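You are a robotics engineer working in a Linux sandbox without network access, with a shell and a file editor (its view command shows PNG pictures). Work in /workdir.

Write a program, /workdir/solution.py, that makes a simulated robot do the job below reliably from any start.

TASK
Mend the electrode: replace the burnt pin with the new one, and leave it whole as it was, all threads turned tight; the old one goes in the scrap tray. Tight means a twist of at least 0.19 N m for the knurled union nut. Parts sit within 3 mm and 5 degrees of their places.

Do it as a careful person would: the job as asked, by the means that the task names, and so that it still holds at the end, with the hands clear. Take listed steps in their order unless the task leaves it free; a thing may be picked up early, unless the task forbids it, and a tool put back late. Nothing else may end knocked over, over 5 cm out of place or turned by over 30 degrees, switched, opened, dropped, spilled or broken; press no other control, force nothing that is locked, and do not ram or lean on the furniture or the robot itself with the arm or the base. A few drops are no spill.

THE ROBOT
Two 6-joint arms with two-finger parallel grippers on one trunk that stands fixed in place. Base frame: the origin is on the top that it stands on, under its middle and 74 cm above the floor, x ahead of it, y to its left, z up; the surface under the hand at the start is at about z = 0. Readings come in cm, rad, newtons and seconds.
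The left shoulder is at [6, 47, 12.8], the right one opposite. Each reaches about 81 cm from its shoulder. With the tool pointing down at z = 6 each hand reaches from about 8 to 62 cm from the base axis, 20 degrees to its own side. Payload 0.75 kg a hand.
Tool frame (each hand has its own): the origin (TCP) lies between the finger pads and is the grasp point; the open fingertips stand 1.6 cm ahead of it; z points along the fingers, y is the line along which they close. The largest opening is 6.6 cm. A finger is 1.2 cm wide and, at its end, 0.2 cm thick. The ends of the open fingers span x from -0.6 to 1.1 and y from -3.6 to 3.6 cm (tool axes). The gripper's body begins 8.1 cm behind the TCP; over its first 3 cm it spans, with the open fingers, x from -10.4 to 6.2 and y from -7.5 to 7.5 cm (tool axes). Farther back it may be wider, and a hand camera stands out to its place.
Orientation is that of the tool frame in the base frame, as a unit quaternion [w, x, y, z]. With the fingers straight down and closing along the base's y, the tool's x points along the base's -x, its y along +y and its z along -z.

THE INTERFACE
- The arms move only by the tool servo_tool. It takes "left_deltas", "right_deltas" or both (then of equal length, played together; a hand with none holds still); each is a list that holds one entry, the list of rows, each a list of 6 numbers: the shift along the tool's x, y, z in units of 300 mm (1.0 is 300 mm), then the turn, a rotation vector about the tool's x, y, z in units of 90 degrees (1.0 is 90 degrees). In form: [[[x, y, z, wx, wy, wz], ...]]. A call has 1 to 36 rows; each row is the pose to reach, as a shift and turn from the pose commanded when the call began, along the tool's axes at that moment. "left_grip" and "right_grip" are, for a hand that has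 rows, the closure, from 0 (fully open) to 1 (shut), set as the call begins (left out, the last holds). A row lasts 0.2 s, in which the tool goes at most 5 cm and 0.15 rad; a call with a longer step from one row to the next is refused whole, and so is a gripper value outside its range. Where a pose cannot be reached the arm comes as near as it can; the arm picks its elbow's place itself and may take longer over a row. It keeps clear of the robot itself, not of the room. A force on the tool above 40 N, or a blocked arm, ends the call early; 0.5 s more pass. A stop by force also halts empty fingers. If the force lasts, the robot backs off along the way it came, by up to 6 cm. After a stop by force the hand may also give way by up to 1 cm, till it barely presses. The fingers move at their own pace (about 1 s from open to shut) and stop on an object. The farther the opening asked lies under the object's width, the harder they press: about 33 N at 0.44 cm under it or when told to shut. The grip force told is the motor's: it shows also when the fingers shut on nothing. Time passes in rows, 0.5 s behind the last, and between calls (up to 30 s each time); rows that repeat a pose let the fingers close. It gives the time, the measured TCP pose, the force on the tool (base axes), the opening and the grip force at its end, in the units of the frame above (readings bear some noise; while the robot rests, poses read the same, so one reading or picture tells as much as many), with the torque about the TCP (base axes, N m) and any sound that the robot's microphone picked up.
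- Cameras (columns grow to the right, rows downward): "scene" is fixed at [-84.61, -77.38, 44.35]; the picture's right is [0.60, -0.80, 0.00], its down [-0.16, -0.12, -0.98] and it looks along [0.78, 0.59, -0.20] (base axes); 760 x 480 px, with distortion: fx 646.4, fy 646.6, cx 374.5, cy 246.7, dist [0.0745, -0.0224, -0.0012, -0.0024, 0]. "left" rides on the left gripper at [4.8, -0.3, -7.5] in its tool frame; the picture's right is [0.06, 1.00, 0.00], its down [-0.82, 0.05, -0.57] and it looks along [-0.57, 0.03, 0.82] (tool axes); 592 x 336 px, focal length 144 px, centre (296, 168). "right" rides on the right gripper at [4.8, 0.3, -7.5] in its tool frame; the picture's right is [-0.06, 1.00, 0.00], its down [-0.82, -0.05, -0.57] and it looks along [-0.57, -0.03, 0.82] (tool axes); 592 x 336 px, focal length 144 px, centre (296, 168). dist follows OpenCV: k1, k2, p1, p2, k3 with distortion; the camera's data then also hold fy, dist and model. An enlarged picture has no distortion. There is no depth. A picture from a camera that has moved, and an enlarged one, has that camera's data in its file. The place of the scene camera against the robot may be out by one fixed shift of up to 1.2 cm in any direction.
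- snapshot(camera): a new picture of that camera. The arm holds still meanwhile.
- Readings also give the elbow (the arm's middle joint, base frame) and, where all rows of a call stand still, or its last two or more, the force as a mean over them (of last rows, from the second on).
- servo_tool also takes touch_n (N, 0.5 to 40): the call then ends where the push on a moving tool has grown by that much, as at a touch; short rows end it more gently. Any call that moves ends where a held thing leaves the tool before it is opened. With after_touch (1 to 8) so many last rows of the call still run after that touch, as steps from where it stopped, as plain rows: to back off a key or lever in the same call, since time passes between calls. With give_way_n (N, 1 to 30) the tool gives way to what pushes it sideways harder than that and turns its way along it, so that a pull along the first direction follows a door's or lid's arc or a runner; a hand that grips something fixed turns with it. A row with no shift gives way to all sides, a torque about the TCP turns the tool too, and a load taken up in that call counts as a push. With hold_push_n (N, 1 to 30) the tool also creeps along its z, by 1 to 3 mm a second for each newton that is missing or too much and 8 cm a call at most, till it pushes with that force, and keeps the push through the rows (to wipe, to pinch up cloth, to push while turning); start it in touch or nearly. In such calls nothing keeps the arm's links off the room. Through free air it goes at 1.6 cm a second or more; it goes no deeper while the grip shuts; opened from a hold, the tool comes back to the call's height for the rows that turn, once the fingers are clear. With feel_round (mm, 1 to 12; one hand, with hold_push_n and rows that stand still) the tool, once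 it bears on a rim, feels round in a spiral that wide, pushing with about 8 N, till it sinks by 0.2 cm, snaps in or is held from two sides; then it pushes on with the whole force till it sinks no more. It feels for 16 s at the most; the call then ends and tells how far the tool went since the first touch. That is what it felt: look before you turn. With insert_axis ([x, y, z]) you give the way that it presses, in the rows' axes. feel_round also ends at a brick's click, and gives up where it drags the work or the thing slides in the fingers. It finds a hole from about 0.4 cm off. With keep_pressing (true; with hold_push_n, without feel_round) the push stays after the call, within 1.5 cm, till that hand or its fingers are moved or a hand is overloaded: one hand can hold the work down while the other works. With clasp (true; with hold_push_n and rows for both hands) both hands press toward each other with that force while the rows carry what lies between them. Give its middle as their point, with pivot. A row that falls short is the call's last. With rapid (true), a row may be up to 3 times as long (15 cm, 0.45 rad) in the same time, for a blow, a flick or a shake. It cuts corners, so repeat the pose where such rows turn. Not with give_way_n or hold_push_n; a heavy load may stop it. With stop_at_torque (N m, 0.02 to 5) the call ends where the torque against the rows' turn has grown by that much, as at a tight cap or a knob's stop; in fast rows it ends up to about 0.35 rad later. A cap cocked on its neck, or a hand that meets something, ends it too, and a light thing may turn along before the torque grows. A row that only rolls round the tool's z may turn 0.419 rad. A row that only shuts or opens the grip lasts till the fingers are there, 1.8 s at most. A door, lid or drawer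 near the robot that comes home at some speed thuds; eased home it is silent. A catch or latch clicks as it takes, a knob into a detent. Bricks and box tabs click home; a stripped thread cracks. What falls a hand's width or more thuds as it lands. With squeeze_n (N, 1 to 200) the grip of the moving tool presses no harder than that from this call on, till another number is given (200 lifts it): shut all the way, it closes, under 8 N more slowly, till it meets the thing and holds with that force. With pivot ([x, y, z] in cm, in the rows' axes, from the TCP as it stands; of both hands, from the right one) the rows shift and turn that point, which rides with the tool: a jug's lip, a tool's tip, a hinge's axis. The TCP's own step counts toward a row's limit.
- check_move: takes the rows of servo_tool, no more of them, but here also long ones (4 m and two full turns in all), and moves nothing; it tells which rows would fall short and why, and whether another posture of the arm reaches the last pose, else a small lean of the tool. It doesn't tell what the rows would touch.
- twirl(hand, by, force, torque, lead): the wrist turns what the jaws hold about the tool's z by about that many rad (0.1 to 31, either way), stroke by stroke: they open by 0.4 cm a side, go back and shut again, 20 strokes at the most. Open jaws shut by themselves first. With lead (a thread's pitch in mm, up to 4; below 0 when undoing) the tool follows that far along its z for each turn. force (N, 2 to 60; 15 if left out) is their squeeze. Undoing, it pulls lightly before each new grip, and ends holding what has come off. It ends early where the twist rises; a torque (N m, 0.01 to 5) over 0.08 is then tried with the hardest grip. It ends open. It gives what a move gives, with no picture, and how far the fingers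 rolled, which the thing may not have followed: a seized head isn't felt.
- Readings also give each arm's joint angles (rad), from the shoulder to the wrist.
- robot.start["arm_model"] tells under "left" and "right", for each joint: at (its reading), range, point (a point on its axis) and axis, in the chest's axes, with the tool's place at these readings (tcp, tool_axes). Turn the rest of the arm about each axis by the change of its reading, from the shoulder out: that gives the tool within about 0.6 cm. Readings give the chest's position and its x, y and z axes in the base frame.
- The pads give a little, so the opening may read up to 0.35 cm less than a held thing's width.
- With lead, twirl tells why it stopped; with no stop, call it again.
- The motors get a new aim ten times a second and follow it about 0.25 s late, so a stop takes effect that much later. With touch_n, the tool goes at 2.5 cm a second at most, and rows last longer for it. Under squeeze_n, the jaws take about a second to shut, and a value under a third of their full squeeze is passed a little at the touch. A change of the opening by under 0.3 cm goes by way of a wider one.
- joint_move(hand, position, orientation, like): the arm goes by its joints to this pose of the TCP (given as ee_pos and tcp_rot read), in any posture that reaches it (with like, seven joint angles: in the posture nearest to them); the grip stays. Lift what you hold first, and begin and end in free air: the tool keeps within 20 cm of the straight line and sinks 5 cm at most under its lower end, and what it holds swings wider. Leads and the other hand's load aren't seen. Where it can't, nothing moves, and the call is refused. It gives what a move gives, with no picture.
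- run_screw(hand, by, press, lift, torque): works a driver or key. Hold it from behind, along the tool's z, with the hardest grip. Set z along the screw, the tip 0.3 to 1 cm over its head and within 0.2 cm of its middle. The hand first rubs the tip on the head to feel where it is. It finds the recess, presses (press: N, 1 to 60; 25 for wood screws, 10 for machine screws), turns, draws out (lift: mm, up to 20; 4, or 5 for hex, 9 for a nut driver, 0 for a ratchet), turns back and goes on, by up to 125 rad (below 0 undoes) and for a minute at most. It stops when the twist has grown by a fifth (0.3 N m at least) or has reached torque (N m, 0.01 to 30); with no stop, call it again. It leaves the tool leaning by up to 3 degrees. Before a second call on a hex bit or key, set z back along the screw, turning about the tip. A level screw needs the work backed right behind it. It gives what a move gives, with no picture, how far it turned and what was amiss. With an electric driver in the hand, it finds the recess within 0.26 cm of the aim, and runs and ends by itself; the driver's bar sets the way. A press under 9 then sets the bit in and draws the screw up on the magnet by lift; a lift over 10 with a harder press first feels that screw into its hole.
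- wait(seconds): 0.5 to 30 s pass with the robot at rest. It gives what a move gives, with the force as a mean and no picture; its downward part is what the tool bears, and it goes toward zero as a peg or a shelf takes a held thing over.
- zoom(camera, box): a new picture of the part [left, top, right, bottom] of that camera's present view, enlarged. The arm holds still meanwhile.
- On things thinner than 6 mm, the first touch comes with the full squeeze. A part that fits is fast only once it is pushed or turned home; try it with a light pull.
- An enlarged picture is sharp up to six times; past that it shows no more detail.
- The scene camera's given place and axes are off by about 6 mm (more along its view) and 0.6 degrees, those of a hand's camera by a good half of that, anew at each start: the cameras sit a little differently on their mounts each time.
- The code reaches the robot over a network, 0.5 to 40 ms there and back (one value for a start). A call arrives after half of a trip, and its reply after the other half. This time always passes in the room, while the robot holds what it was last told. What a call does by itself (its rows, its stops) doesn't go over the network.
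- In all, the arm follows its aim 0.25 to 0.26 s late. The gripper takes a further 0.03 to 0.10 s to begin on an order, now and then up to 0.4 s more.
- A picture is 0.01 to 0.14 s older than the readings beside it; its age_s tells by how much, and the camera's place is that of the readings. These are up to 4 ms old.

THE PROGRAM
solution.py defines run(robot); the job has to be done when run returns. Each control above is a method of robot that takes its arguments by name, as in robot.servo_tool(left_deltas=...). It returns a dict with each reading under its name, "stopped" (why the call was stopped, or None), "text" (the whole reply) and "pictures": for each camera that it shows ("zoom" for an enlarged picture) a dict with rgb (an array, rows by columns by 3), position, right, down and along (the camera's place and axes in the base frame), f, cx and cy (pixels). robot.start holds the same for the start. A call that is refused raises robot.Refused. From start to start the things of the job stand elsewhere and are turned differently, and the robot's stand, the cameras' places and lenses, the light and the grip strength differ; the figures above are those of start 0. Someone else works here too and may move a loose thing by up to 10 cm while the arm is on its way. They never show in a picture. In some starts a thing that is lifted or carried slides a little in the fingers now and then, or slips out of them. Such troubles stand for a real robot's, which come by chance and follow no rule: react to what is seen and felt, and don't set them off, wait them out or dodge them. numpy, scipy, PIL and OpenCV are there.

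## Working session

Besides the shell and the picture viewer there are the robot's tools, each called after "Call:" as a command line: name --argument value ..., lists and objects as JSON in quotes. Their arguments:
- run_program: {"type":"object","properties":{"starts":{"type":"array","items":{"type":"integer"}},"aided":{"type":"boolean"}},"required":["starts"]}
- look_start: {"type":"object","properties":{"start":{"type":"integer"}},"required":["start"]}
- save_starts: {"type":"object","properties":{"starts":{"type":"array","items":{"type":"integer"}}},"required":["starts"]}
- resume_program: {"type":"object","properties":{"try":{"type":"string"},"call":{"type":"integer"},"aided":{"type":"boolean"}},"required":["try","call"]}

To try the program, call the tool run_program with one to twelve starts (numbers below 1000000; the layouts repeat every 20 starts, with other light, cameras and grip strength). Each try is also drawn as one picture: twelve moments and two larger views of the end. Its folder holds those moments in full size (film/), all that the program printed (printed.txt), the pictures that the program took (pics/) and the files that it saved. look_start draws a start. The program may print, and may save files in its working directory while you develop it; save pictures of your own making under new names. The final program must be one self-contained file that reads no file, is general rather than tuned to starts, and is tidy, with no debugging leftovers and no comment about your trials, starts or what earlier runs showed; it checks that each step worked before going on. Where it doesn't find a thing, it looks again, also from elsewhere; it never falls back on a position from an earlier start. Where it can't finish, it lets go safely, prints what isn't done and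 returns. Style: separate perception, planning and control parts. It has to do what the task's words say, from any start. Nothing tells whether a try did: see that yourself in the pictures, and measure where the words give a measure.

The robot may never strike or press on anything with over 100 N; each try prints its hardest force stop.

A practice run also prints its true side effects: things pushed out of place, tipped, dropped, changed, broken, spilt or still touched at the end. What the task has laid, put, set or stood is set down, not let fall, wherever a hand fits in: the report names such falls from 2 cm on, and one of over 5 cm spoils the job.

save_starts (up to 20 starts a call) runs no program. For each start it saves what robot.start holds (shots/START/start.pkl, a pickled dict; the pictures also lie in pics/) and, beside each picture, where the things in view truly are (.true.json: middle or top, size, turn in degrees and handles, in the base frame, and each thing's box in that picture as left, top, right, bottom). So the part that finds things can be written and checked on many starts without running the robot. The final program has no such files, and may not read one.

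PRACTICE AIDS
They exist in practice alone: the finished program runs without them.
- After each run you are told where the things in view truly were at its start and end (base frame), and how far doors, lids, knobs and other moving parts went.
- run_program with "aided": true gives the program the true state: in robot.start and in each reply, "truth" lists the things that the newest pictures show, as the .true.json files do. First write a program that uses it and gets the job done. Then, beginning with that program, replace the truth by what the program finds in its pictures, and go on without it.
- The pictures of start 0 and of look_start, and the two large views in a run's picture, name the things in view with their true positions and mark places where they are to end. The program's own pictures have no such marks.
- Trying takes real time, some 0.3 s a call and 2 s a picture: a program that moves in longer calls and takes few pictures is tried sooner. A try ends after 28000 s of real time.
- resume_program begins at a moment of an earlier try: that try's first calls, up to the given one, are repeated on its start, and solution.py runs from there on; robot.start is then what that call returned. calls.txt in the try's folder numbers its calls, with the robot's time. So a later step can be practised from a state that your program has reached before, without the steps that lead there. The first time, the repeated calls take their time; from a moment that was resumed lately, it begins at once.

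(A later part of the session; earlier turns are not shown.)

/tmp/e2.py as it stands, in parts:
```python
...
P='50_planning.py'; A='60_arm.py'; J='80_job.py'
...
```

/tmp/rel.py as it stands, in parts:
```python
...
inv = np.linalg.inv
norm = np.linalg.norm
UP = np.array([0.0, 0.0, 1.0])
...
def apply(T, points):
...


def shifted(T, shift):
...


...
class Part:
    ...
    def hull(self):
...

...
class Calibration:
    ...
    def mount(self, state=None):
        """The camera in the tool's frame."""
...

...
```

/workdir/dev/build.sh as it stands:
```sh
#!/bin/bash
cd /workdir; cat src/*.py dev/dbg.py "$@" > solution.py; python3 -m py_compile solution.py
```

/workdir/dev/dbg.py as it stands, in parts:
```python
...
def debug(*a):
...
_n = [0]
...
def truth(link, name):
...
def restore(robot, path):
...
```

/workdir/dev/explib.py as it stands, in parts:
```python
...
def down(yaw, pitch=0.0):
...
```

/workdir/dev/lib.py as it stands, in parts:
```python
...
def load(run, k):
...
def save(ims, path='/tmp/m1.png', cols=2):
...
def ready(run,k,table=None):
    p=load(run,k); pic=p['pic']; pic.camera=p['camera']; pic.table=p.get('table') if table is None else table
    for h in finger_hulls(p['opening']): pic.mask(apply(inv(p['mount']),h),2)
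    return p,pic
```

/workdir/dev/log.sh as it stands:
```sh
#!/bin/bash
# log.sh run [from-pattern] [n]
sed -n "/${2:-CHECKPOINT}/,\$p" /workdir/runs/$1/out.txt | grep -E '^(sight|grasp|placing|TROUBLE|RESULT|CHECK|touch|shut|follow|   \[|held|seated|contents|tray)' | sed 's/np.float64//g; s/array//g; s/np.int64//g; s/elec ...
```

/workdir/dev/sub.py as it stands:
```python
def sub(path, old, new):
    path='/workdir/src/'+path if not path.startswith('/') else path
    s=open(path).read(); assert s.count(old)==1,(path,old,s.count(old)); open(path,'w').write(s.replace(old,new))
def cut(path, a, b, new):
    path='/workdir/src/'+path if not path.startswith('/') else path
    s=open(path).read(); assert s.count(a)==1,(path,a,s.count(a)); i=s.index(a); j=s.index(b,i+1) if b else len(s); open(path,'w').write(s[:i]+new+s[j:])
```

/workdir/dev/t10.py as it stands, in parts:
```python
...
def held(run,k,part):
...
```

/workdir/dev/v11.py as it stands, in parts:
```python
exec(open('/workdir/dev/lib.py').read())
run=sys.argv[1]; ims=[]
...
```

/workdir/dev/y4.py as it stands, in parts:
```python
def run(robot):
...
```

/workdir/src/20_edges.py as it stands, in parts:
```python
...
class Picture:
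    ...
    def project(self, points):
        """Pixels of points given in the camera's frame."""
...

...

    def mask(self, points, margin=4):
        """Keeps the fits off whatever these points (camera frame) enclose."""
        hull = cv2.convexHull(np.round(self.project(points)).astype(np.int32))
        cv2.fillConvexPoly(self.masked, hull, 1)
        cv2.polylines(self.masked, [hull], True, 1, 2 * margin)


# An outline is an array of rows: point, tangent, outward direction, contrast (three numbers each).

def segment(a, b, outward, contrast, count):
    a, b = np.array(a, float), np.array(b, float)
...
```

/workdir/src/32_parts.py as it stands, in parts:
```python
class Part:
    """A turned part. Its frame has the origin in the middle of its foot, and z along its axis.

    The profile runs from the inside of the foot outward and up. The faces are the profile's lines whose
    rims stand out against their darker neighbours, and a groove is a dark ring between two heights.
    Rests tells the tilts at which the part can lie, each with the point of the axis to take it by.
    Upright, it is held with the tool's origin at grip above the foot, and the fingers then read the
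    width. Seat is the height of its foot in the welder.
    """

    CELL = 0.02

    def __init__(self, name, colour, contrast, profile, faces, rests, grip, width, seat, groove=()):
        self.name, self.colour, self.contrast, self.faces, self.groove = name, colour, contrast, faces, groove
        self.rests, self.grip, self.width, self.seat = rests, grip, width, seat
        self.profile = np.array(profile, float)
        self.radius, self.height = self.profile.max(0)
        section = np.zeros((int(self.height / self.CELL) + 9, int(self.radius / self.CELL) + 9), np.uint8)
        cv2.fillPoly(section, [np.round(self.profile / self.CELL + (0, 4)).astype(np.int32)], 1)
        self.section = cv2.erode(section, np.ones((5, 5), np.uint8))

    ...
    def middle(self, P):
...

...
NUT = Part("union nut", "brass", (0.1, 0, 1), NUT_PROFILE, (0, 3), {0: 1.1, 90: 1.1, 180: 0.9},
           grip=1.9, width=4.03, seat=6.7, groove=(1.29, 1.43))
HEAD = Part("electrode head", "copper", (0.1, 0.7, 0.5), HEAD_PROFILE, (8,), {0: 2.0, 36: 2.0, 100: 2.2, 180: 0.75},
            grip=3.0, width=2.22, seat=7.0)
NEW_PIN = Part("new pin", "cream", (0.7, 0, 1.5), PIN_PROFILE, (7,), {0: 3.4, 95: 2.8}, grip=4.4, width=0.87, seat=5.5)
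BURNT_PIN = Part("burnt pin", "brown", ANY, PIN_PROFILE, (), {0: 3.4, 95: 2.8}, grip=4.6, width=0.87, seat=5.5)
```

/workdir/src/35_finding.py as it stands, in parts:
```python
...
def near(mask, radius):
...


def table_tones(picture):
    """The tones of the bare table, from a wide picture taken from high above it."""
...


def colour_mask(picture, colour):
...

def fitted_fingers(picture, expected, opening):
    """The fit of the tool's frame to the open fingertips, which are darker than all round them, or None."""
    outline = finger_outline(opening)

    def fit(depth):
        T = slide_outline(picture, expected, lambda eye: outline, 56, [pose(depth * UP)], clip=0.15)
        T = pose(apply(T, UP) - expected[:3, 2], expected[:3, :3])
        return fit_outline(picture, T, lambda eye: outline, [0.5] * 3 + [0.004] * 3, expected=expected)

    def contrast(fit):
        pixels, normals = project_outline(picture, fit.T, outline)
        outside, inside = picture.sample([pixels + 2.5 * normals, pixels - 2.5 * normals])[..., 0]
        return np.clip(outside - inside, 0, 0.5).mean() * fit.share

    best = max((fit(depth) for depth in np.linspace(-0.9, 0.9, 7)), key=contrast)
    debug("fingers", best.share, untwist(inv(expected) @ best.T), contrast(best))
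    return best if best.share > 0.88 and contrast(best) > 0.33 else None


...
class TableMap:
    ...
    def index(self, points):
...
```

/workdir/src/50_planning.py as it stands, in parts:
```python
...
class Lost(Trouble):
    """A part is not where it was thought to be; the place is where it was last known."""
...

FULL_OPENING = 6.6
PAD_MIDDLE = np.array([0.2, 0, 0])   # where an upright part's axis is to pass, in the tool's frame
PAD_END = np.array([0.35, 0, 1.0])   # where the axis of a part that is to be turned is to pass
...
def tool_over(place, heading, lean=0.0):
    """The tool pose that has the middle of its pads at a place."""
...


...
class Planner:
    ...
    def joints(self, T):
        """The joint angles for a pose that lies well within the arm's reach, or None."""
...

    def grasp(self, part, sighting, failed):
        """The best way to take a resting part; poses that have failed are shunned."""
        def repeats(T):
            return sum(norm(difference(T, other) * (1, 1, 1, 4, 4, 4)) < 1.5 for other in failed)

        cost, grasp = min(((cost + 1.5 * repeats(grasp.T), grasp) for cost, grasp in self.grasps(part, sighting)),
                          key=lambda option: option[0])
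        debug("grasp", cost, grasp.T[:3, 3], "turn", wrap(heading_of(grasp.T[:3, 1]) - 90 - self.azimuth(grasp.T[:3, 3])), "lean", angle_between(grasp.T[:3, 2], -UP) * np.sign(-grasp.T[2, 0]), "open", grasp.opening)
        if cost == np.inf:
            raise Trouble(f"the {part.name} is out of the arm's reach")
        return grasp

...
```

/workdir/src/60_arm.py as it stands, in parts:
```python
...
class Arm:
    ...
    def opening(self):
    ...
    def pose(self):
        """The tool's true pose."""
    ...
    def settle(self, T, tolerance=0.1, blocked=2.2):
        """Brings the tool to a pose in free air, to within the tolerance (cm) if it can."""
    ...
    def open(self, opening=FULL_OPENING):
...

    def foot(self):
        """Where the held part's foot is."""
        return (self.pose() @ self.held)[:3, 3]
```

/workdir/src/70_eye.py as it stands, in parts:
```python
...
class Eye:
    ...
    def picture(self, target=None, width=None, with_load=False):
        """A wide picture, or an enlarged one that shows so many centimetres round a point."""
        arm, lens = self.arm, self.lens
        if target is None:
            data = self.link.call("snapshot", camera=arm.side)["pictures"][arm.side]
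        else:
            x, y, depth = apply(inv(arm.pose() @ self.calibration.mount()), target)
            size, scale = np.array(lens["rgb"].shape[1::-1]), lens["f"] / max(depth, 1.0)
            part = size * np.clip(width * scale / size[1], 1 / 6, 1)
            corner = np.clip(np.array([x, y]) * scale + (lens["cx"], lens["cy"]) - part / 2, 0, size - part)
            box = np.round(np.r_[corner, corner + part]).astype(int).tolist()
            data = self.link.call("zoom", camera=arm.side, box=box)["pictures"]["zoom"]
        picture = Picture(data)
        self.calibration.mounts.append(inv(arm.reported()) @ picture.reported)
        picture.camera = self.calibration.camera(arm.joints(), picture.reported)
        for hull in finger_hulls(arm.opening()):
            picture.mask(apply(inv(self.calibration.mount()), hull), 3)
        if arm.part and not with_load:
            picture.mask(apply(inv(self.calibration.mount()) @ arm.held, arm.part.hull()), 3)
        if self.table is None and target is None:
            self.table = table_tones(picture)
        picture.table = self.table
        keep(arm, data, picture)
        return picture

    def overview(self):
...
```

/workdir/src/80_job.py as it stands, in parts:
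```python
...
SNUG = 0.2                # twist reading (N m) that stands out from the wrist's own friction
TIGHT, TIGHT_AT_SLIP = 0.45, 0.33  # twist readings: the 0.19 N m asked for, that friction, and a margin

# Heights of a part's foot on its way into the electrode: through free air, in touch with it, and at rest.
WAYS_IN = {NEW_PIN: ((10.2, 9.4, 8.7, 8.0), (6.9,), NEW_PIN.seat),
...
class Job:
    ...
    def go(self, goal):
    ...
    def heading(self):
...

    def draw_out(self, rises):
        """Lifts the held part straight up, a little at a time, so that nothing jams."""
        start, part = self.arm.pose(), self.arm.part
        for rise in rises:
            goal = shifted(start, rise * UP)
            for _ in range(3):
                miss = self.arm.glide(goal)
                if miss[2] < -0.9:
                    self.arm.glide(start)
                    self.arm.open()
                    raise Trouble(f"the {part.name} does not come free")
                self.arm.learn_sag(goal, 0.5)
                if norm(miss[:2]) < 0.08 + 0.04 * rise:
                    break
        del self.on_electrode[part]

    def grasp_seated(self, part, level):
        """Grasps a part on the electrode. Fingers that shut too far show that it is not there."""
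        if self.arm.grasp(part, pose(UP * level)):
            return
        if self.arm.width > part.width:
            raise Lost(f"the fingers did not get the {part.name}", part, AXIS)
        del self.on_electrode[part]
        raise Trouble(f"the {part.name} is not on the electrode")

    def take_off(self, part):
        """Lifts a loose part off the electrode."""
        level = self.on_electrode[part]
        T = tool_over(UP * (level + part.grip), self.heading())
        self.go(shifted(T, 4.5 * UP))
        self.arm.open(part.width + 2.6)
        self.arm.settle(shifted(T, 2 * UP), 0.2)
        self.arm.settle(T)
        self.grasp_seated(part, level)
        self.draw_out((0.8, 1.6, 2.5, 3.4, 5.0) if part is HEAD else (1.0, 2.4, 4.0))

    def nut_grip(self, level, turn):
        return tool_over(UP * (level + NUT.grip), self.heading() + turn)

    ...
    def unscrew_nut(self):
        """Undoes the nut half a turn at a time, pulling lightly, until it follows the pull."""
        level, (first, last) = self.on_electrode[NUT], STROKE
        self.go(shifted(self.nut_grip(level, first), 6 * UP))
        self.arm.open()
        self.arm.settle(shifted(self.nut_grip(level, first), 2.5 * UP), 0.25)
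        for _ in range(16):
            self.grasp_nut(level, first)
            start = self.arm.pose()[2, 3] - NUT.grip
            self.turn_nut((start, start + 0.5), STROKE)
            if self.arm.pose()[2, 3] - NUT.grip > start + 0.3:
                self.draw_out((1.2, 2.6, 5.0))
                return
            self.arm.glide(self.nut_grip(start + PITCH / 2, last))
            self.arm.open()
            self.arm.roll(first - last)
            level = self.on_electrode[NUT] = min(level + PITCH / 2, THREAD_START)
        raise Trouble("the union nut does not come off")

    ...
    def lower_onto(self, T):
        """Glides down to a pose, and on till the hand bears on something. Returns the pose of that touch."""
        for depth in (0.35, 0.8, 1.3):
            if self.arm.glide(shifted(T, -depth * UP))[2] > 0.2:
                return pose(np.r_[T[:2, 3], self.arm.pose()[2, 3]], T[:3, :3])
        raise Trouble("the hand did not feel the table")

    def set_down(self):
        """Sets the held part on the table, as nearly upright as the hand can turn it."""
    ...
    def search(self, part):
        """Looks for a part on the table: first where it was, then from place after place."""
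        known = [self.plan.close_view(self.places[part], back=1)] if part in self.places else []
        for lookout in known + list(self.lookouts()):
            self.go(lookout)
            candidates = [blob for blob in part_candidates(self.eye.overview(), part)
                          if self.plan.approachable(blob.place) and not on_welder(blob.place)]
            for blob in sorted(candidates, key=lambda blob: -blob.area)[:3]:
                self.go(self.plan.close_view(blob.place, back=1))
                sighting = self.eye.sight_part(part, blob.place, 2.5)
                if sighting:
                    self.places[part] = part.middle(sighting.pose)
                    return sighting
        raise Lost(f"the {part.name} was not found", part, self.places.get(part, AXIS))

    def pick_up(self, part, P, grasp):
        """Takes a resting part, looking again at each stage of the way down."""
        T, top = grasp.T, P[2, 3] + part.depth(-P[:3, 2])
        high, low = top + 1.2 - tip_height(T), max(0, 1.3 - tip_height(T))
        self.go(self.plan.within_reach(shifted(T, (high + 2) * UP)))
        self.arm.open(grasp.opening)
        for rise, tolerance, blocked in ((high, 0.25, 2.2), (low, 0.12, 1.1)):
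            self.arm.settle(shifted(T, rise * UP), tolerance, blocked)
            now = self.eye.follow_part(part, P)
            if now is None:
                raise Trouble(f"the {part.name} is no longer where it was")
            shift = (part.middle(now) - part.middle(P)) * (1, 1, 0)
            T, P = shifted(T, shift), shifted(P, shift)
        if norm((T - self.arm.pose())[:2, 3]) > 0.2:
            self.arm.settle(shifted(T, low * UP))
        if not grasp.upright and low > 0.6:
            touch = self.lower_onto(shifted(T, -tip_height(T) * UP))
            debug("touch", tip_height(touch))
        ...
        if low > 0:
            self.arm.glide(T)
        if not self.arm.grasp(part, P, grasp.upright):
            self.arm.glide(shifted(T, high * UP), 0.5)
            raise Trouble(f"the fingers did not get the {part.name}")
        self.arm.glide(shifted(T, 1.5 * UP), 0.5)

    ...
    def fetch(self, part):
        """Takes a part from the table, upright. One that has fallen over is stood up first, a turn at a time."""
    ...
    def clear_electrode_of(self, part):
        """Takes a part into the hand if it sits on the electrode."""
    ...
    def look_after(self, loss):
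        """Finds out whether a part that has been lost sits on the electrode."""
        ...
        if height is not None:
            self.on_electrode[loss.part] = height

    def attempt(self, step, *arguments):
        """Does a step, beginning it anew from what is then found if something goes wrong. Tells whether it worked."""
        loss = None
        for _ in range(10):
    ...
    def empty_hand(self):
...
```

```bash
cd /workdir; grep -H "^DROP" runs/035_*/out.txt | sed 's/runs.035_start//; s/.out.txt:DROP//' | cut -c1-130; cat > dev/v12.py <<'E'
exec(open('/workdir/dev/lib.py').read())
import re
ims=[]
for f in sorted(glob.glob('/workdir/runs/%s_*/out.txt'%sys.argv[1])):
    L=open(f).read().split('\n'); run=f.split('/')[-2]
    for i,l in enumerate(L):
        if l.startswith('DROP') and L[i+1].startswith('  pic') and L[i+2].startswith('  pic') and L[i+3].startswith('  pic') and int(L[i+3].split()[3])-int(L[i+2].split()[3])==1 and not L[i+4].startswith('welder'):
            k=int(L[i+2].split()[1]); p=load(run,k); im=cv2.resize(p['pic'].rgb[:,80:512],None,fx=.7,fy=.7,interpolation=cv2.INTER_AREA); cv2.putText(im,'%s %d %s'%(run[-3:],k,l[5:14]),(3,14),0,.5,(0,255,0)); ims.append(im)
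save(ims,cols=4); print(len(ims))
E
python3 dev/v12.py 035
```

```text
260 union nut [-2.39 -3.65 15.74] [-11.2 185.7 -73. ] 180 False
260 electrode head [-0.72 -5.7  16.21] [  0.9 -12.1   1.5] 22 False
260 burnt pin [-4.92  2.32 15.92] [-9.9  1.9  0.7] 95 False
260 new pin [-1.18 -0.29 15.96] [-5.5  0.2  1.2] 110 False
261 union nut [-0.77 -0.3  16.03] [0.  0.  8.3] 0 True
262 union nut [ 2.16  2.5  16.44] [16.2  4.1  1. ] 0 False
262 electrode head [-2.53 -2.2  15.59] [-12.6  -3.5   1.3] 100 False
262 burnt pin [ 3.07  2.85 16.63] [3.9 2.6 2.6] 40 False
262 new pin [ 3.59  2.47 16.38] [ 5.8 -1.9  0.7] 95 False
264 union nut [-4.45 -3.33 16.88] [-16.6  -7.5   1. ] 0 False
264 electrode head [-0.52 -2.03 16.14] [ -5.  -13.    1.3] 100 False
264 burnt pin [-2.14  5.18 16.25] [-2.2 14.   0.7] 95 False
264 new pin [-0.57 -4.01 15.92] [  2.9 -10.9   0.7] 95 False
266 union nut [-0.62 -1.74 16.77] [  46.7 -188.8  -73. ] 0 False
266 electrode head [ 4.51  3.96 16.74] [11.3  3.7  1.3] 100 False
266 burnt pin [-0.42  0.74 16.74] [15.6 -1.   0.7] 95 False
266 new pin [ 1.16 -3.42 16.03] [ 6.2 -4.   1.1] 108 False
268 union nut [-1.04 -1.58 15.94] [ -4.7 -17.5   2.1] 90 False
268 electrode head [ 2.58  4.18 16.92] [9.3 4.3 1.3] 100 False
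268 burnt pin [-1.98  2.75 16.08] [-1.8  2.6  6.9] 0 False
268 new pin [ 2.86  2.13 16.44] [8.6 2.5 0.7] 95 False
269 union nut [ 4.21  0.17 17.27] [ 2.8 14.   2.1] 90 False
269 electrode head [ 2.16  1.13 17.01] [7.  0.4 1.4] 180 False
269 burnt pin [ 4.51  2.8  16.44] [20.6  4.7  0.7] 95 False
269 new pin [ 5.17  2.93 16.28] [15.2  1.5  0.7] 95 False
270 union nut [-3.52 -1.65 16.  ] [-18.6  -2.3   1. ] 180 False
270 electrode head [-1.82  0.16 16.16] [-15.6  -1.9   1.4] 176 False
270 burnt pin [ 4.27  2.75 16.54] [4.8 8.1 0.7] 95 False
270 new pin [-0.33 -0.67 16.9 ] [12.6 -3.7  0.7] 95 False
272 union nut [ 1.14 -4.05 16.78] [ 37.   33.1 -71.9] 90 False
272 electrode head [-3.52 -3.18 16.1 ] [-8.7 -8.5  1.3] 100 False
272 burnt pin [ 2.94  0.46 16.16] [11.9  1.   1.9] 65 True
272 new pin [ 4.32  2.48 15.14] [8.9 0.  0.7] 95 False
275 union nut [-4.56 -3.63 17.2 ] [-13.2  -3.9   1. ] 0 False
275 electrode head [ 4.97  0.23 16.64] [19.6 -0.3  1.4] 180 False
275 burnt pin [ 2.35  1.68 16.21] [7.3 1.5 0.7] 95 False
275 new pin [ 4.09 -2.97 16.11] [ 9.7 -4.5  0.7] 95 False
3
```

View /tmp/m1.png

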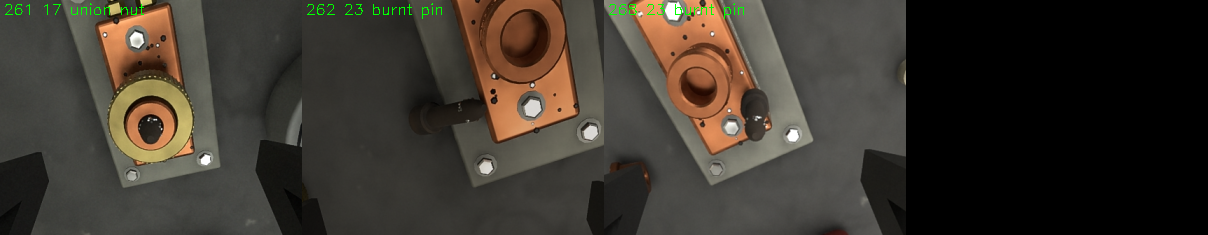

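```bash
cd /workdir; python3 - <<'E'
exec(open('dev/sub.py').read())
sub('32_parts.py','''        self.profile = np.array(profile, float)
''','''        self.widths = (0.95 * width - 0.15, 1.05 * width + 0.15)
        self.profile = np.array(profile, float)
''')
sub('32_parts.py','''    width. Seat is the height''','''    width, or near it. Seat is the height''')
cut('60_arm.py','    def grasp(self','    def foot(self)','''    def grasp(self, part, P, least, most):
        """Shuts the fingers on a part that has the pose P. Tells whether they have got it, by the width they read."""
        before = self.opening()
        self.open(0.0)
        for _ in range(3):
            if self.opening() > most:  # the fingertips have met something wider, lower down
                self.open(before)
                self.settle(shifted(self.pose(), 0.35 * UP))
                self.open(0.0)
        debug("shut", self.opening())
        self.width = self.opening()
        if not least < self.width <= most:
            self.open(before)
            return False
        self.part, self.held = part, inv(self.pose()) @ P
        self.held[1, 3] -= part.middle(self.held)[1]
        return True

''')
sub('50_planning.py','''FULL_OPENING = 6.6
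''','''class Missing(Lost):
    """A part was looked for on the table in vain."""


FULL_OPENING = 6.6
''')
sub('80_job.py','raise Lost(f"the {part.name} was not found"','raise Missing(f"the {part.name} was not found"')
sub('80_job.py','''        if not self.arm.grasp(part, P, grasp.upright):
''','''        if not self.arm.grasp(part, P, *part.widths if grasp.upright else (0.6, FULL_OPENING)):
''')
sub('80_job.py','if self.arm.grasp(part, pose(UP * level)):','if self.arm.grasp(part, pose(UP * level), *part.widths):')
cut('80_job.py','    def take_off(self, part):','    def nut_grip','''    def straddle_electrode(self, height, opening):
        T = tool_over(UP * height, self.heading())
        self.go(shifted(T, 4.5 * UP))
        self.arm.open(opening)
        self.arm.settle(shifted(T, 2 * UP), 0.2)
        self.arm.settle(T)

    def take_off(self, part):
        """Lifts a loose part off the electrode."""
        level = self.on_electrode[part]
        self.straddle_electrode(level + part.grip, part.width + 2.6)
        self.grasp_seated(part, level)
        self.draw_out()

    def feel_for(self, part):
        """Shuts the fingers over the electrode. A part that hangs there askew is lifted off and set down."""
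        self.straddle_electrode(FEELING_HEIGHT, FULL_OPENING)
        if self.arm.grasp(part, pose(UP * (FEELING_HEIGHT - part.grip)), part.widths[0], FULL_OPENING):
            self.on_electrode[part] = part.seat
            self.draw_out()
            self.set_down()

''')
sub('80_job.py','''    def draw_out(self, rises):''','''    def draw_out(self):''')
sub('80_job.py','''        for rise in rises:
''','''        for rise in WAYS_OUT[part]:
''')
sub('80_job.py','self.draw_out((1.2, 2.6, 5.0))','self.draw_out()')
sub('80_job.py','''# Heights of a part's foot on its way into''','''FEELING_HEIGHT = 10.0     # of the tool; the fingertips then shut just above the head's flange

# The stages in which a part is lifted off the electrode.
WAYS_OUT = {NUT: (1.2, 2.6, 5.0), HEAD: (0.8, 1.6, 2.5, 3.4, 5.0), NEW_PIN: (1.0, 2.4, 4.0), BURNT_PIN: (1.0, 2.4, 4.0)}

# Heights of a part's foot on its way into''')
sub('80_job.py','''and a margin

FEELING''','''and a margin
FEELING''')
sub('80_job.py','''            self.on_electrode[loss.part] = height

''','''            self.on_electrode[loss.part] = height
        elif isinstance(loss, Missing):
            self.feel_for(loss.part)

''')
sub('80_job.py','for depth in (0.35, 0.8, 1.3):','for depth in (0.35, 0.8, 1.3, 1.8, 2.3):')
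E
grep -n "def attempt" -A24 src/80_job.py
cat > dev/y5.py <<'E'
import glob as _glob
def resumed(robot):
    for f in _glob.glob('/workdir/runs/03[4-9]_*/ck*.pkl') + _glob.glob('/workdir/runs/04*/ck*.pkl'):
        if int(f.split('ck')[-1][:-4]) in CALLS:
            job = restore(robot, f[14:-4]); r = job.link.readings
            if abs(r['time'] - robot.start['time']) < 0.3 and np.allclose(r['right_joint angles'], robot.start['right_joint angles'], atol=0.003):
                n = _n[0]; L = open(f.rsplit('/', 1)[0] + '/out.txt').read(); tag = L.split('CHECKPOINT %d ' % n)[1].split('\n')[0]
                return job, tag
    raise SystemExit('no checkpoint')
def run(robot):
    job, tag = resumed(robot); arm = job.arm
    names = {NUT: 'knurled union nut', HEAD: 'electrode head', BURNT_PIN: 'burnt pin', NEW_PIN: 'new pin'}
    part = [p for p in names if p.name in tag][0]
    def stand(part):
        job.clear_electrode_of(part); job.empty_hand(); job.fetch(part); job.set_down(); job.search(part)
    t0 = job.link.readings['time']
    ok = job.attempt(job.scrap_burnt_pin) if part is BURNT_PIN else job.attempt(stand, part)
    b = truth(job.link, names[part])
    debug('RESULT', part.name, ok, round(job.link.readings['time'] - t0), b and (b['centre'], b['tilt'])); print('RESULT', part.name, ok, round(job.link.readings['time'] - t0), b and b['tilt'])
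E
grep -H "CHECKPOINT" runs/035_start{260,262,266,268,269,270,272}/out.txt | sed 's/runs.035_start//; s/.out.txt:CHECKPOINT//; s/dropped //' | tr '\n' ';'; grep -n CHECKP runs/034_start1011/out.txt
```

```text
445:    def attempt(self, step, *arguments):
446-        """Does a step, beginning it anew from what is then found if something goes wrong. Tells whether it worked."""
447-        loss = None
448-        for _ in range(10):
449-            try:
450-                if self.arm.part in self.on_electrode:
451-                    self.arm.open()
452-                if loss:
453-                    self.look_after(loss)
454-                    loss = None
455-                step(*arguments)
456-                return True
457-            except Trouble as trouble:
458-                print(f"Trouble: {trouble}.")
459-                debug("TROUBLE", trouble, self.link.readings['time'])
460-                if isinstance(trouble, Lost):
461-                    loss = trouble
462-                elif isinstance(trouble, Stopped):
463-                    self.plan.stops.append(trouble.place)
464-        return False
465-
466-    def empty_hand(self):
467-        if self.arm.part:
468-            self.set_down()
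469-
260 88 union nut;260 110 electrode head;260 133 burnt pin;260 157 new pin;262 88 union nut;262 109 electrode head;262 131 burnt pin;262 221 new pin;266 84 union nut;266 107 electrode head;266 127 burnt pin;266 150 new pin;268 90 union nut;268 113 electrode head;268 134 burnt pin;268 162 new pin;269 89 union nut;269 113 electrode head;269 133 burnt pin;269 157 new pin;270 82 union nut;270 106 electrode head;270 130 burnt pin;270 154 new pin;272 93 union nut;272 121 electrode head;272 145 burnt pin;272 176 new pin;1:CHECKPOINT 1 parking the idle arm
8:CHECKPOINT 7 finding the welder
24:CHECKPOINT 22 measuring the welder's place
```

```bash
cd /workdir; python3 - <<'E'
exec(open('dev/sub.py').read())
sub('80_job.py','''                if loss:
                    self.look_after(loss)
                    loss = None
''','''                if loss and not self.arm.part:
                    self.look_after(loss)
                loss = None
''')
s=open('dev/y5.py').read()
s=s.replace('''    job, tag = resumed(robot); arm = job.arm
''','''    if abs(robot.start['time'] - 223.5) < 0.5:
        job, tag = restore(robot, '034_start1011/ck22'), 'union nut'; job.link.readings.update(robot.start); job.arm.aim = job.arm.joints() - job.arm.sag; del job.on_electrode[NUT]; job.arm.open()
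    else: job, tag = resumed(robot)
    arm = job.arm
''')
open('dev/y5.py','w').write('CALLS = range(80, 230)\n'+s)
E
dev/build.sh dev/y5.py; sed -n 84,88p runs/034_start1011/calls.txt
```

```text
84 219.7 s servo_tool
85 221.4 s servo_tool
86 223.5 s wait
87 226.0 s servo_tool
88 228.0 s servo_tool
```

Call:
resume_program --try "034_start1011" --call 86 --aided true

```text
start 1011: the program ran to its end; ended at 372 s after 79 calls; force stops 0; side effects: none; picture: runs/036_start1011/film.png
truly, at the start (base frame, cm): new pin middle [17.2, -23.5, 2.9], turned -100.0 degrees; electrode head middle [13.0, 0.0, 8.4], turned -90.0 degrees; knurled union nut middle [13.0, 0.0, 7.7], turned -90.0 degrees; burnt pin middle [13.0, 0.0, 8.4], turned -90.0 degrees; scrap tray top [13.5, 22.5, 0.4], turned -87.0 degrees; leaflet middle [38.1, 12.8, 13.3], turned -95.0 degrees; pin stand middle [12.5, -16.5, 1.0], turned -90.0 degrees; scrap tray middle [13.5, 22.5, 1.5], turned -87.0 degrees
truly, at the end (base frame, cm): new pin middle [17.2, -23.5, 2.9], turned -100.0 degrees; electrode head middle [13.0, 0.0, 8.4], turned -55.0 degrees; knurled union nut middle [21.1, -15.9, 1.0], turned 70.0 degrees; burnt pin middle [13.0, 0.0, 8.4], turned -89.0 degrees; scrap tray top [13.5, 22.5, 0.4], turned -87.0 degrees; pin stand middle [12.5, -16.5, 1.0], turned -90.0 degrees; leaflet middle [38.1, 12.8, 13.3], turned -95.0 degrees; scrap tray middle [13.5, 22.5, 1.5], turned -87.0 degrees
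Trouble: the union nut was not found.
RESULT union nut True 146 0
```

Call:
resume_program --try "035_start260" --call 157 --aided true

```text
start 260: the program crashed; ended at 345 s after 0 calls; force stops 0; side effects: nutw nut on the floor; nutw burnt was dropped, not set down; picture: runs/037_start260/film.png
truly, at the start (base frame, cm): new pin middle [18.1, -18.8, 2.9], turned -78.0 degrees; electrode head middle [8.0, -10.0, 8.4], turned -90.0 degrees; knurled union nut middle [8.0, -10.0, 7.7], turned -90.0 degrees; burnt pin middle [8.0, -10.0, 8.4], turned -90.0 degrees; pin stand middle [7.5, -26.5, 1.0], turned -90.0 degrees
truly, at the end (base frame, cm): new pin middle [2.5, -9.8, 1.2], turned -47.0 degrees; electrode head middle [8.9, -22.1, 1.5], turned -109.0 degrees; knurled union nut middle [-3.2, 175.7, -73.0], turned -9.0 degrees; burnt pin middle [-1.9, -8.1, 0.7], turned -85.0 degrees; scrap tray top [8.5, 12.5, 0.4], turned -87.0 degrees; pin stand middle [7.5, -26.5, 1.0], turned -90.0 degrees; leaflet middle [33.1, -1.4, 13.3], turned -91.0 degrees; scrap tray middle [8.5, 12.5, 1.5], turned -87.0 degrees
no checkpoint
```

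Call:
resume_program --try "035_start266" --call 150 --aided true

```text
start 266: the program crashed; ended at 322 s after 0 calls; force stops 0; side effects: nutw nut on the floor; nutw burnt was dropped, not set down; picture: runs/038_start266/film.png
truly, at the start (base frame, cm): new pin middle [21.6, -22.5, 2.9], turned -117.0 degrees; electrode head middle [13.0, -10.0, 8.4], turned -90.0 degrees; knurled union nut middle [13.0, -10.0, 7.7], turned -90.0 degrees; burnt pin middle [13.0, -10.0, 8.4], turned -90.0 degrees; scrap tray top [13.5, 12.5, 0.4], turned -87.0 degrees; pin stand middle [12.5, -26.5, 1.0], turned -90.0 degrees; leaflet middle [40.9, -10.7, 13.3], turned -84.0 degrees
truly, at the end (base frame, cm): new pin middle [19.2, -14.0, 1.1], turned -96.0 degrees; electrode head middle [24.3, -6.3, 1.3], turned -90.0 degrees; burnt pin middle [28.6, -11.0, 0.7], turned -111.0 degrees; scrap tray top [13.5, 12.5, 0.4], turned -87.0 degrees; pin stand middle [12.5, -26.5, 1.0], turned -90.0 degrees; leaflet middle [40.9, -10.7, 13.3], turned -84.0 degrees; scrap tray middle [13.5, 12.5, 1.5], turned -87.0 degrees
no checkpoint
```

Call:
resume_program --try "035_start262" --call 131 --aided true

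```text
start 262: the program crashed; ended at 291 s after 0 calls; force stops 0; side effects: nutw burnt was dropped, not set down; picture: runs/039_start262/film.png
truly, at the start (base frame, cm): new pin middle [22.8, -8.3, 2.9], turned 165.0 degrees; electrode head middle [13.0, -10.0, 8.4], turned -90.0 degrees; knurled union nut middle [13.0, -10.0, 7.7], turned -90.0 degrees; burnt pin middle [13.0, -10.0, 8.4], turned -90.0 degrees; scrap tray top [13.5, 12.5, 0.4], turned -87.0 degrees; leaflet middle [40.8, -8.4, 13.3], turned -91.0 degrees; pin stand middle [12.5, -26.5, 1.0], turned -90.0 degrees
truly, at the end (base frame, cm): new pin middle [27.0, -13.9, 0.7], turned 87.0 degrees; electrode head middle [0.4, -13.5, 1.3], turned 56.0 degrees; knurled union nut middle [29.2, -5.9, 1.0], turned -148.0 degrees; burnt pin middle [16.9, -7.4, 2.6], turned -89.0 degrees; scrap tray top [13.5, 12.5, 0.4], turned -87.0 degrees; pin stand middle [12.5, -26.5, 1.0], turned -90.0 degrees; leaflet middle [41.1, -8.5, 13.3], turned -91.0 degrees; scrap tray middle [13.5, 12.5, 1.5], turned -87.0 degrees
no checkpoint
```

Call:
resume_program --try "035_start272" --call 145 --aided true

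```text
start 272: the program crashed; ended at 331 s after 0 calls; force stops 0; side effects: nutw nut on the floor; nutw burnt was dropped, not set down; picture: runs/040_start272/film.png
truly, at the start (base frame, cm): new pin middle [8.0, -26.1, 2.9], turned 164.0 degrees; electrode head middle [23.0, 0.0, 8.4], turned -90.0 degrees; knurled union nut middle [23.0, 0.0, 7.7], turned -90.0 degrees; burnt pin middle [23.0, 0.0, 8.4], turned -90.0 degrees; scrap tray top [23.5, 22.5, 0.4], turned -87.0 degrees; pin stand middle [22.5, -16.5, 1.0], turned -90.0 degrees; leaflet middle [47.7, -12.4, 13.3], turned -82.0 degrees; scrap tray middle [23.5, 22.5, 1.5], turned -87.0 degrees
truly, at the end (base frame, cm): new pin middle [8.0, -26.1, 2.9], turned 164.0 degrees; electrode head middle [14.3, -8.5, 1.3], turned 142.0 degrees; knurled union nut middle [60.0, 33.1, -71.9], turned 9.0 degrees; burnt pin middle [34.9, 1.0, 1.9], turned -141.0 degrees; scrap tray top [23.5, 22.5, 0.4], turned -87.0 degrees; pin stand middle [22.5, -16.5, 1.0], turned -90.0 degrees; leaflet middle [47.9, -12.4, 13.3], turned -81.0 degrees; scrap tray middle [23.5, 22.5, 1.5], turned -87.0 degrees
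no checkpoint
```

Call:
resume_program --try "035_start268" --call 90 --aided true

```text
start 268: the program crashed; ended at 226 s after 0 calls; force stops 0; side effects: none; picture: runs/041_start268/film.png
truly, at the start (base frame, cm): new pin middle [11.5, -4.1, 2.9], turned 36.0 degrees; electrode head middle [23.0, -10.0, 8.4], turned -90.0 degrees; knurled union nut middle [23.0, -10.0, 7.7], turned -90.0 degrees; burnt pin middle [23.0, -10.0, 8.4], turned -90.0 degrees; scrap tray top [23.5, 12.5, 0.4], turned -87.0 degrees; scrap tray middle [23.5, 12.5, 1.5], turned -87.0 degrees; leaflet middle [48.9, -14.6, 13.3], turned -105.0 degrees; pin stand middle [22.5, -26.5, 1.0], turned -90.0 degrees
truly, at the end (base frame, cm): new pin middle [11.5, -4.1, 2.9], turned 36.0 degrees; electrode head middle [23.0, -10.0, 8.4], turned -13.0 degrees; knurled union nut middle [18.3, -27.5, 2.1], turned -33.0 degrees; burnt pin middle [23.0, -10.0, 8.4], turned -89.0 degrees; scrap tray top [23.5, 12.5, 0.4], turned -87.0 degrees; pin stand middle [22.5, -26.5, 1.0], turned -90.0 degrees; leaflet middle [48.9, -14.6, 13.3], turned -105.0 degrees; scrap tray middle [23.5, 12.5, 1.5], turned -87.0 degrees
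no checkpoint
```

Call:
resume_program --try "035_start269" --call 89 --aided true

```text
start 269: the program ran to its end; ended at 356 s after 100 calls; force stops 0; side effects: nutw nut is still touched; picture: runs/042_start269/film.png
truly, at the start (base frame, cm): new pin middle [7.5, -16.7, 2.9], turned -116.0 degrees; electrode head middle [23.0, -10.0, 8.4], turned -90.0 degrees; knurled union nut middle [23.0, -10.0, 7.7], turned -90.0 degrees; burnt pin middle [23.0, -10.0, 8.4], turned -90.0 degrees; scrap tray top [23.5, 12.5, 0.4], turned -87.0 degrees; pin stand middle [22.5, -26.5, 1.0], turned -90.0 degrees; leaflet middle [56.0, -1.8, 13.3], turned -91.0 degrees
truly, at the end (base frame, cm): new pin middle [7.5, -16.7, 2.9], turned -116.0 degrees; electrode head middle [23.0, -10.0, 8.4], turned -71.0 degrees; knurled union nut middle [28.9, -20.4, 14.8], turned -132.0 degrees; burnt pin middle [23.0, -10.0, 8.4], turned -89.0 degrees; scrap tray top [25.1, 14.0, 0.4], turned -103.0 degrees; pin stand middle [22.5, -26.5, 1.0], turned -90.0 degrees; leaflet middle [56.0, -1.8, 13.3], turned -91.0 degrees; scrap tray middle [25.1, 14.0, 1.5], turned -103.0 degrees
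Trouble: no place on the table stays free.
Trouble: no place on the table stays free.
Trouble: no place on the table stays free.
Trouble: no place on the table stays free.
Trouble: no place on the table stays free.
Trouble: no place on the table stays free.
Trouble: no place on the table stays free.
Trouble: no place on the table stays free.
Trouble: no place on the table stays free.
Trouble: no place on the table stays free.
RESULT union nut False 139 95
```

Call:
resume_program --try "035_start270" --call 82 --aided true

```text
start 270: the program crashed; ended at 206 s after 0 calls; force stops 0; side effects: none; picture: runs/043_start270/film.png
truly, at the start (base frame, cm): new pin middle [24.4, -2.3, 2.9], turned -67.0 degrees; electrode head middle [18.0, -10.0, 8.4], turned -90.0 degrees; knurled union nut middle [18.0, -10.0, 7.7], turned -90.0 degrees; burnt pin middle [18.0, -10.0, 8.4], turned -90.0 degrees; scrap tray top [18.5, 12.5, 0.4], turned -87.0 degrees; leaflet middle [44.2, -3.2, 13.3], turned -105.0 degrees; scrap tray middle [18.5, 12.5, 1.5], turned -87.0 degrees; pin stand middle [17.5, -26.5, 1.0], turned -90.0 degrees
truly, at the end (base frame, cm): new pin middle [24.4, -2.3, 2.9], turned -67.0 degrees; electrode head middle [18.0, -10.0, 8.4], turned -86.0 degrees; knurled union nut middle [-0.6, -12.3, 1.0], turned -77.0 degrees; burnt pin middle [18.0, -10.0, 8.4], turned -92.0 degrees; scrap tray top [18.5, 12.5, 0.4], turned -87.0 degrees; pin stand middle [17.5, -26.5, 1.0], turned -90.0 degrees; leaflet middle [44.2, -3.2, 13.3], turned -105.0 degrees; scrap tray middle [18.5, 12.5, 1.5], turned -87.0 degrees
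no checkpoint
```

```bash
cd /workdir; python3 - <<'E'
s=open('dev/y5.py').read()
a=s.index('def resumed'); b=s.index('def run(')
s=s[:a]+'''def resumed(robot):
    import os
    start = os.getcwd().split('_start')[1]
    fs = _glob.glob('/workdir/runs/%s_start%s/ck*.pkl' % (SOURCE, start))
    f = min(fs, key=lambda f: abs(restore(robot, f[14:-4]).link.readings['time'] - robot.start['time']))
    job = restore(robot, f[14:-4]); job.link.readings.update(robot.start)
    return job, open(f.rsplit('/', 1)[0] + '/out.txt').read().split('CHECKPOINT %d ' % _n[0])[1].split('\\n')[0]
'''+s[b:]
s=s.replace('CALLS = range(80, 230)',"SOURCE = '035'")
open('dev/y5.py','w').write(s)
E
dev/log.sh 042_start269 "pic" 26; cat > dev/v13.py <<'E'
exec(open('/workdir/dev/lib.py').read())
run=sys.argv[1]; ims=[]
for k in map(int,sys.argv[2:]):
    p,pic=ready(run,k)
    if p['part']:
        part=[q for q in (NUT,HEAD,NEW_PIN,BURNT_PIN) if q.name==p['part']][0]; pic.mask(apply(inv(p['mount'])@p['held'],part.hull()),3)
    print(k,p['tool'][:3,3])
    ims+= [pic.rgb, np.dstack([colour_mask(pic,'metal')*255,colour_mask(pic,'table')*120,pic.masked*120]).astype(np.uint8)]
save(ims)
E
grep -c "  pic" runs/042_start269/out.txt; python3 dev/v13.py 042_start269 20 21
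```

```text
sight nut (([ 3.52, 14.34,  2.12]), 90, (0.76))
grasp 6.543 [ 2.49 14.33  3.13] turn 41.726 lean 0.0 open 6.6
placing 90 0 -90.0 -10.1 [  9. -12.   0.]
follow nut [ 3.43 14.48  1.84] 1.0 0.967
follow nut [ 3.42 14.52  1.87] 0.968 0.973
shut 1.42
placing 90 0 -91.084 -10.1 [  9. -12.   0.]
placing 90 0 -91.084 -9.938 [10. -4.  0.]
placing 90 0 -91.084 -9.869 [  8. -16.   0.]
placing 90 0 -91.084 -9.206 [  3. -26.   0.]
TROUBLE no place on the table stays free 265.1
placing 90 0 -91.084 -9.152 [ 15. -22.   0.]
placing 90 0 -91.084 -9.869 [  8. -16.   0.]
placing 90 0 -91.084 -9.453 [-13. -14.   0.]
placing 90 0 -91.084 -9.438 [ 10. -21.   0.]
TROUBLE no place on the table stays free 275.3
placing 90 0 -91.084 -9.152 [ 15. -22.   0.]
placing 90 0 -91.084 -9.182 [  5. -26.   0.]
placing 90 0 -91.084 -9.503 [-13. -13.   0.]
placing 90 0 -91.084 -9.427 [  8. -22.   0.]
TROUBLE no place on the table stays free 284.3
placing 90 0 -91.084 -9.186 [ 13. -23.   0.]
placing 90 0 -91.084 -9.214 [  2. -26.   0.]
placing 90 0 -91.084 -8.724 [ 19. -26.   0.]
placing 90 0 -91.084 -9.938 [10. -4.  0.]
TROUBLE no place on the table stays free 294.0
45
20 [ 7.281 -7.763 15.314]
21 [  4.635 -20.509  15.861]
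```

View /tmp/m1.png

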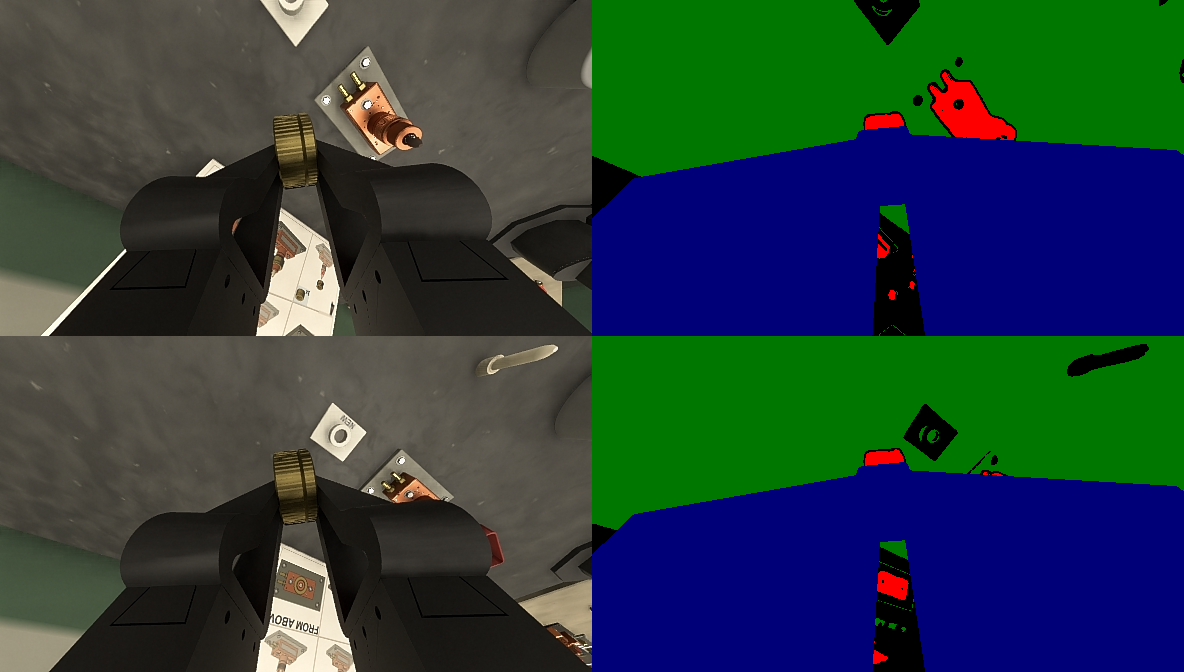

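```bash
cd /workdir; python3 - <<'E'
exec(open('dev/sub.py').read())
sub('70_eye.py','''        if arm.part and not with_load:
            picture.mask(apply(inv(self.calibration.mount()) @ arm.held, arm.part.hull()), 3)
        if self.table is None and target is None:
            self.table = table_tones(picture)
        picture.table = self.table
''','''        if self.table is None and target is None:
            self.table = table_tones(picture)
        picture.table = self.table
        if arm.part and not with_load:
            mask_load(picture, arm.part, inv(self.calibration.mount()) @ arm.held)
''')
sub('35_finding.py','''def fitted_fingers(''','''def mask_load(picture, part, held):
    """Masks a held part, also where it stands out farther than it should; held is its pose in the camera's frame."""
    close_by = near(picture.enclosed(apply(held, part.hull())), 1.5 * picture.f / norm(part.middle(held)))
    picture.masked |= near(colour_mask(picture, part.colour) & close_by, 4)
    picture.mask(apply(held, part.hull()))


def fitted_fingers(''')
cut('20_edges.py','    def mask(self, points','\n\n# An outline is','''    def enclosed(self, points):
        """The pixels that points, given in the camera's frame, enclose."""
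        hull = cv2.convexHull(np.round(self.project(points)).astype(np.int32))
        return cv2.polylines(cv2.fillConvexPoly(np.zeros_like(self.masked), hull, 1), [hull], True, 1, 6)

    def mask(self, points):
        self.masked |= self.enclosed(points)
''')
sub('70_eye.py','picture.mask(apply(inv(self.calibration.mount()), hull), 3)','picture.mask(apply(inv(self.calibration.mount()), hull))')
sub('/workdir/dev/lib.py',"pic.mask(apply(inv(p['mount']),h),2)","pic.mask(apply(inv(p['mount']),h))")
sub('/workdir/dev/v13.py',"pic.mask(apply(inv(p['mount'])@p['held'],part.hull()),3)","mask_load(pic,part,inv(p['mount'])@p['held'])")
E
grep -n "\.mask(" src/*.py; python3 - <<'E'
exec(open('/workdir/dev/lib.py').read())
p,pic=ready('042_start269',20); mask_load(pic,NUT,inv(p['mount'])@p['held']); print((colour_mask(pic,'brass')[100:140,260:330]).sum(), pic.masked.dtype)
E
dev/build.sh dev/y5.py
```

```text
src/35_finding.py:88:    picture.mask(apply(held, part.hull()))
src/70_eye.py:32:            picture.mask(apply(inv(self.calibration.mount()), hull))
0 uint8
```

Call:
resume_program --try "035_start269" --call 89 --aided true

```text
start 269: the program ran to its end; ended at 491 s after 150 calls; force stops 0; side effects: none; picture: runs/044_start269/film.png
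truly, at the start (base frame, cm): new pin middle [7.5, -16.7, 2.9], turned -116.0 degrees; electrode head middle [23.0, -10.0, 8.4], turned -90.0 degrees; knurled union nut middle [23.0, -10.0, 7.7], turned -90.0 degrees; burnt pin middle [23.0, -10.0, 8.4], turned -90.0 degrees; scrap tray top [23.5, 12.5, 0.4], turned -87.0 degrees; pin stand middle [22.5, -26.5, 1.0], turned -90.0 degrees; leaflet middle [56.0, -1.8, 13.3], turned -91.0 degrees
truly, at the end (base frame, cm): new pin middle [7.2, -21.1, 0.7], turned 170.0 degrees; electrode head middle [23.0, -10.0, 8.4], turned -71.0 degrees; knurled union nut middle [34.0, -8.2, 1.0], turned 156.0 degrees; burnt pin middle [23.0, -10.0, 8.4], turned -89.0 degrees; scrap tray top [23.0, 13.0, 0.4], turned -94.0 degrees; leaflet middle [56.0, -1.8, 13.3], turned -91.0 degrees; pin stand middle [22.5, -26.5, 1.0], turned -90.0 degrees; scrap tray middle [23.0, 13.0, 1.5], turned -94.0 degrees
Trouble: something is in the hand's way.
Trouble: something is in the hand's way.
Trouble: something is in the hand's way.
Trouble: something is in the hand's way.
Trouble: something is in the hand's way.
Trouble: something is in the hand's way.
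Trouble: something is in the hand's way.
RESULT union nut True 273 0
```

Call:
resume_program --try "035_start260" --call 157 --aided true

```text
start 260: the program ran to its end; ended at 543 s after 115 calls; force stops 0; side effects: nutw nut on the floor; nutw burnt was dropped, not set down; picture: runs/045_start260/film.png
truly, at the start (base frame, cm): new pin middle [18.1, -18.8, 2.9], turned -78.0 degrees; electrode head middle [8.0, -10.0, 8.4], turned -90.0 degrees; knurled union nut middle [8.0, -10.0, 7.7], turned -90.0 degrees; burnt pin middle [8.0, -10.0, 8.4], turned -90.0 degrees; pin stand middle [7.5, -26.5, 1.0], turned -90.0 degrees
truly, at the end (base frame, cm): new pin middle [2.5, -9.8, 1.2], turned -47.0 degrees; electrode head middle [8.9, -22.1, 1.5], turned -109.0 degrees; knurled union nut middle [-3.2, 175.7, -73.0], turned -9.0 degrees; burnt pin middle [-2.0, -8.2, 0.7], turned -85.0 degrees; scrap tray top [8.5, 12.5, 0.4], turned -87.0 degrees; pin stand middle [7.5, -26.5, 1.0], turned -90.0 degrees; scrap tray middle [8.5, 12.5, 1.5], turned -87.0 degrees; leaflet middle [33.1, -1.4, 13.3], turned -91.0 degrees
Trouble: the new pin is no longer where it was.
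Trouble: something is in the hand's way.
Trouble: the right arm fell short of its goal.
Trouble: the right arm met something and stopped.
Trouble: the right arm met something and stopped.
Trouble: the right arm fell short of its goal.
Trouble: the new pin is no longer where it was.
Trouble: the right arm fell short of its goal.
Trouble: the right arm fell short of its goal.
Trouble: the right arm fell short of its goal.
RESULT new pin False 199 110
```

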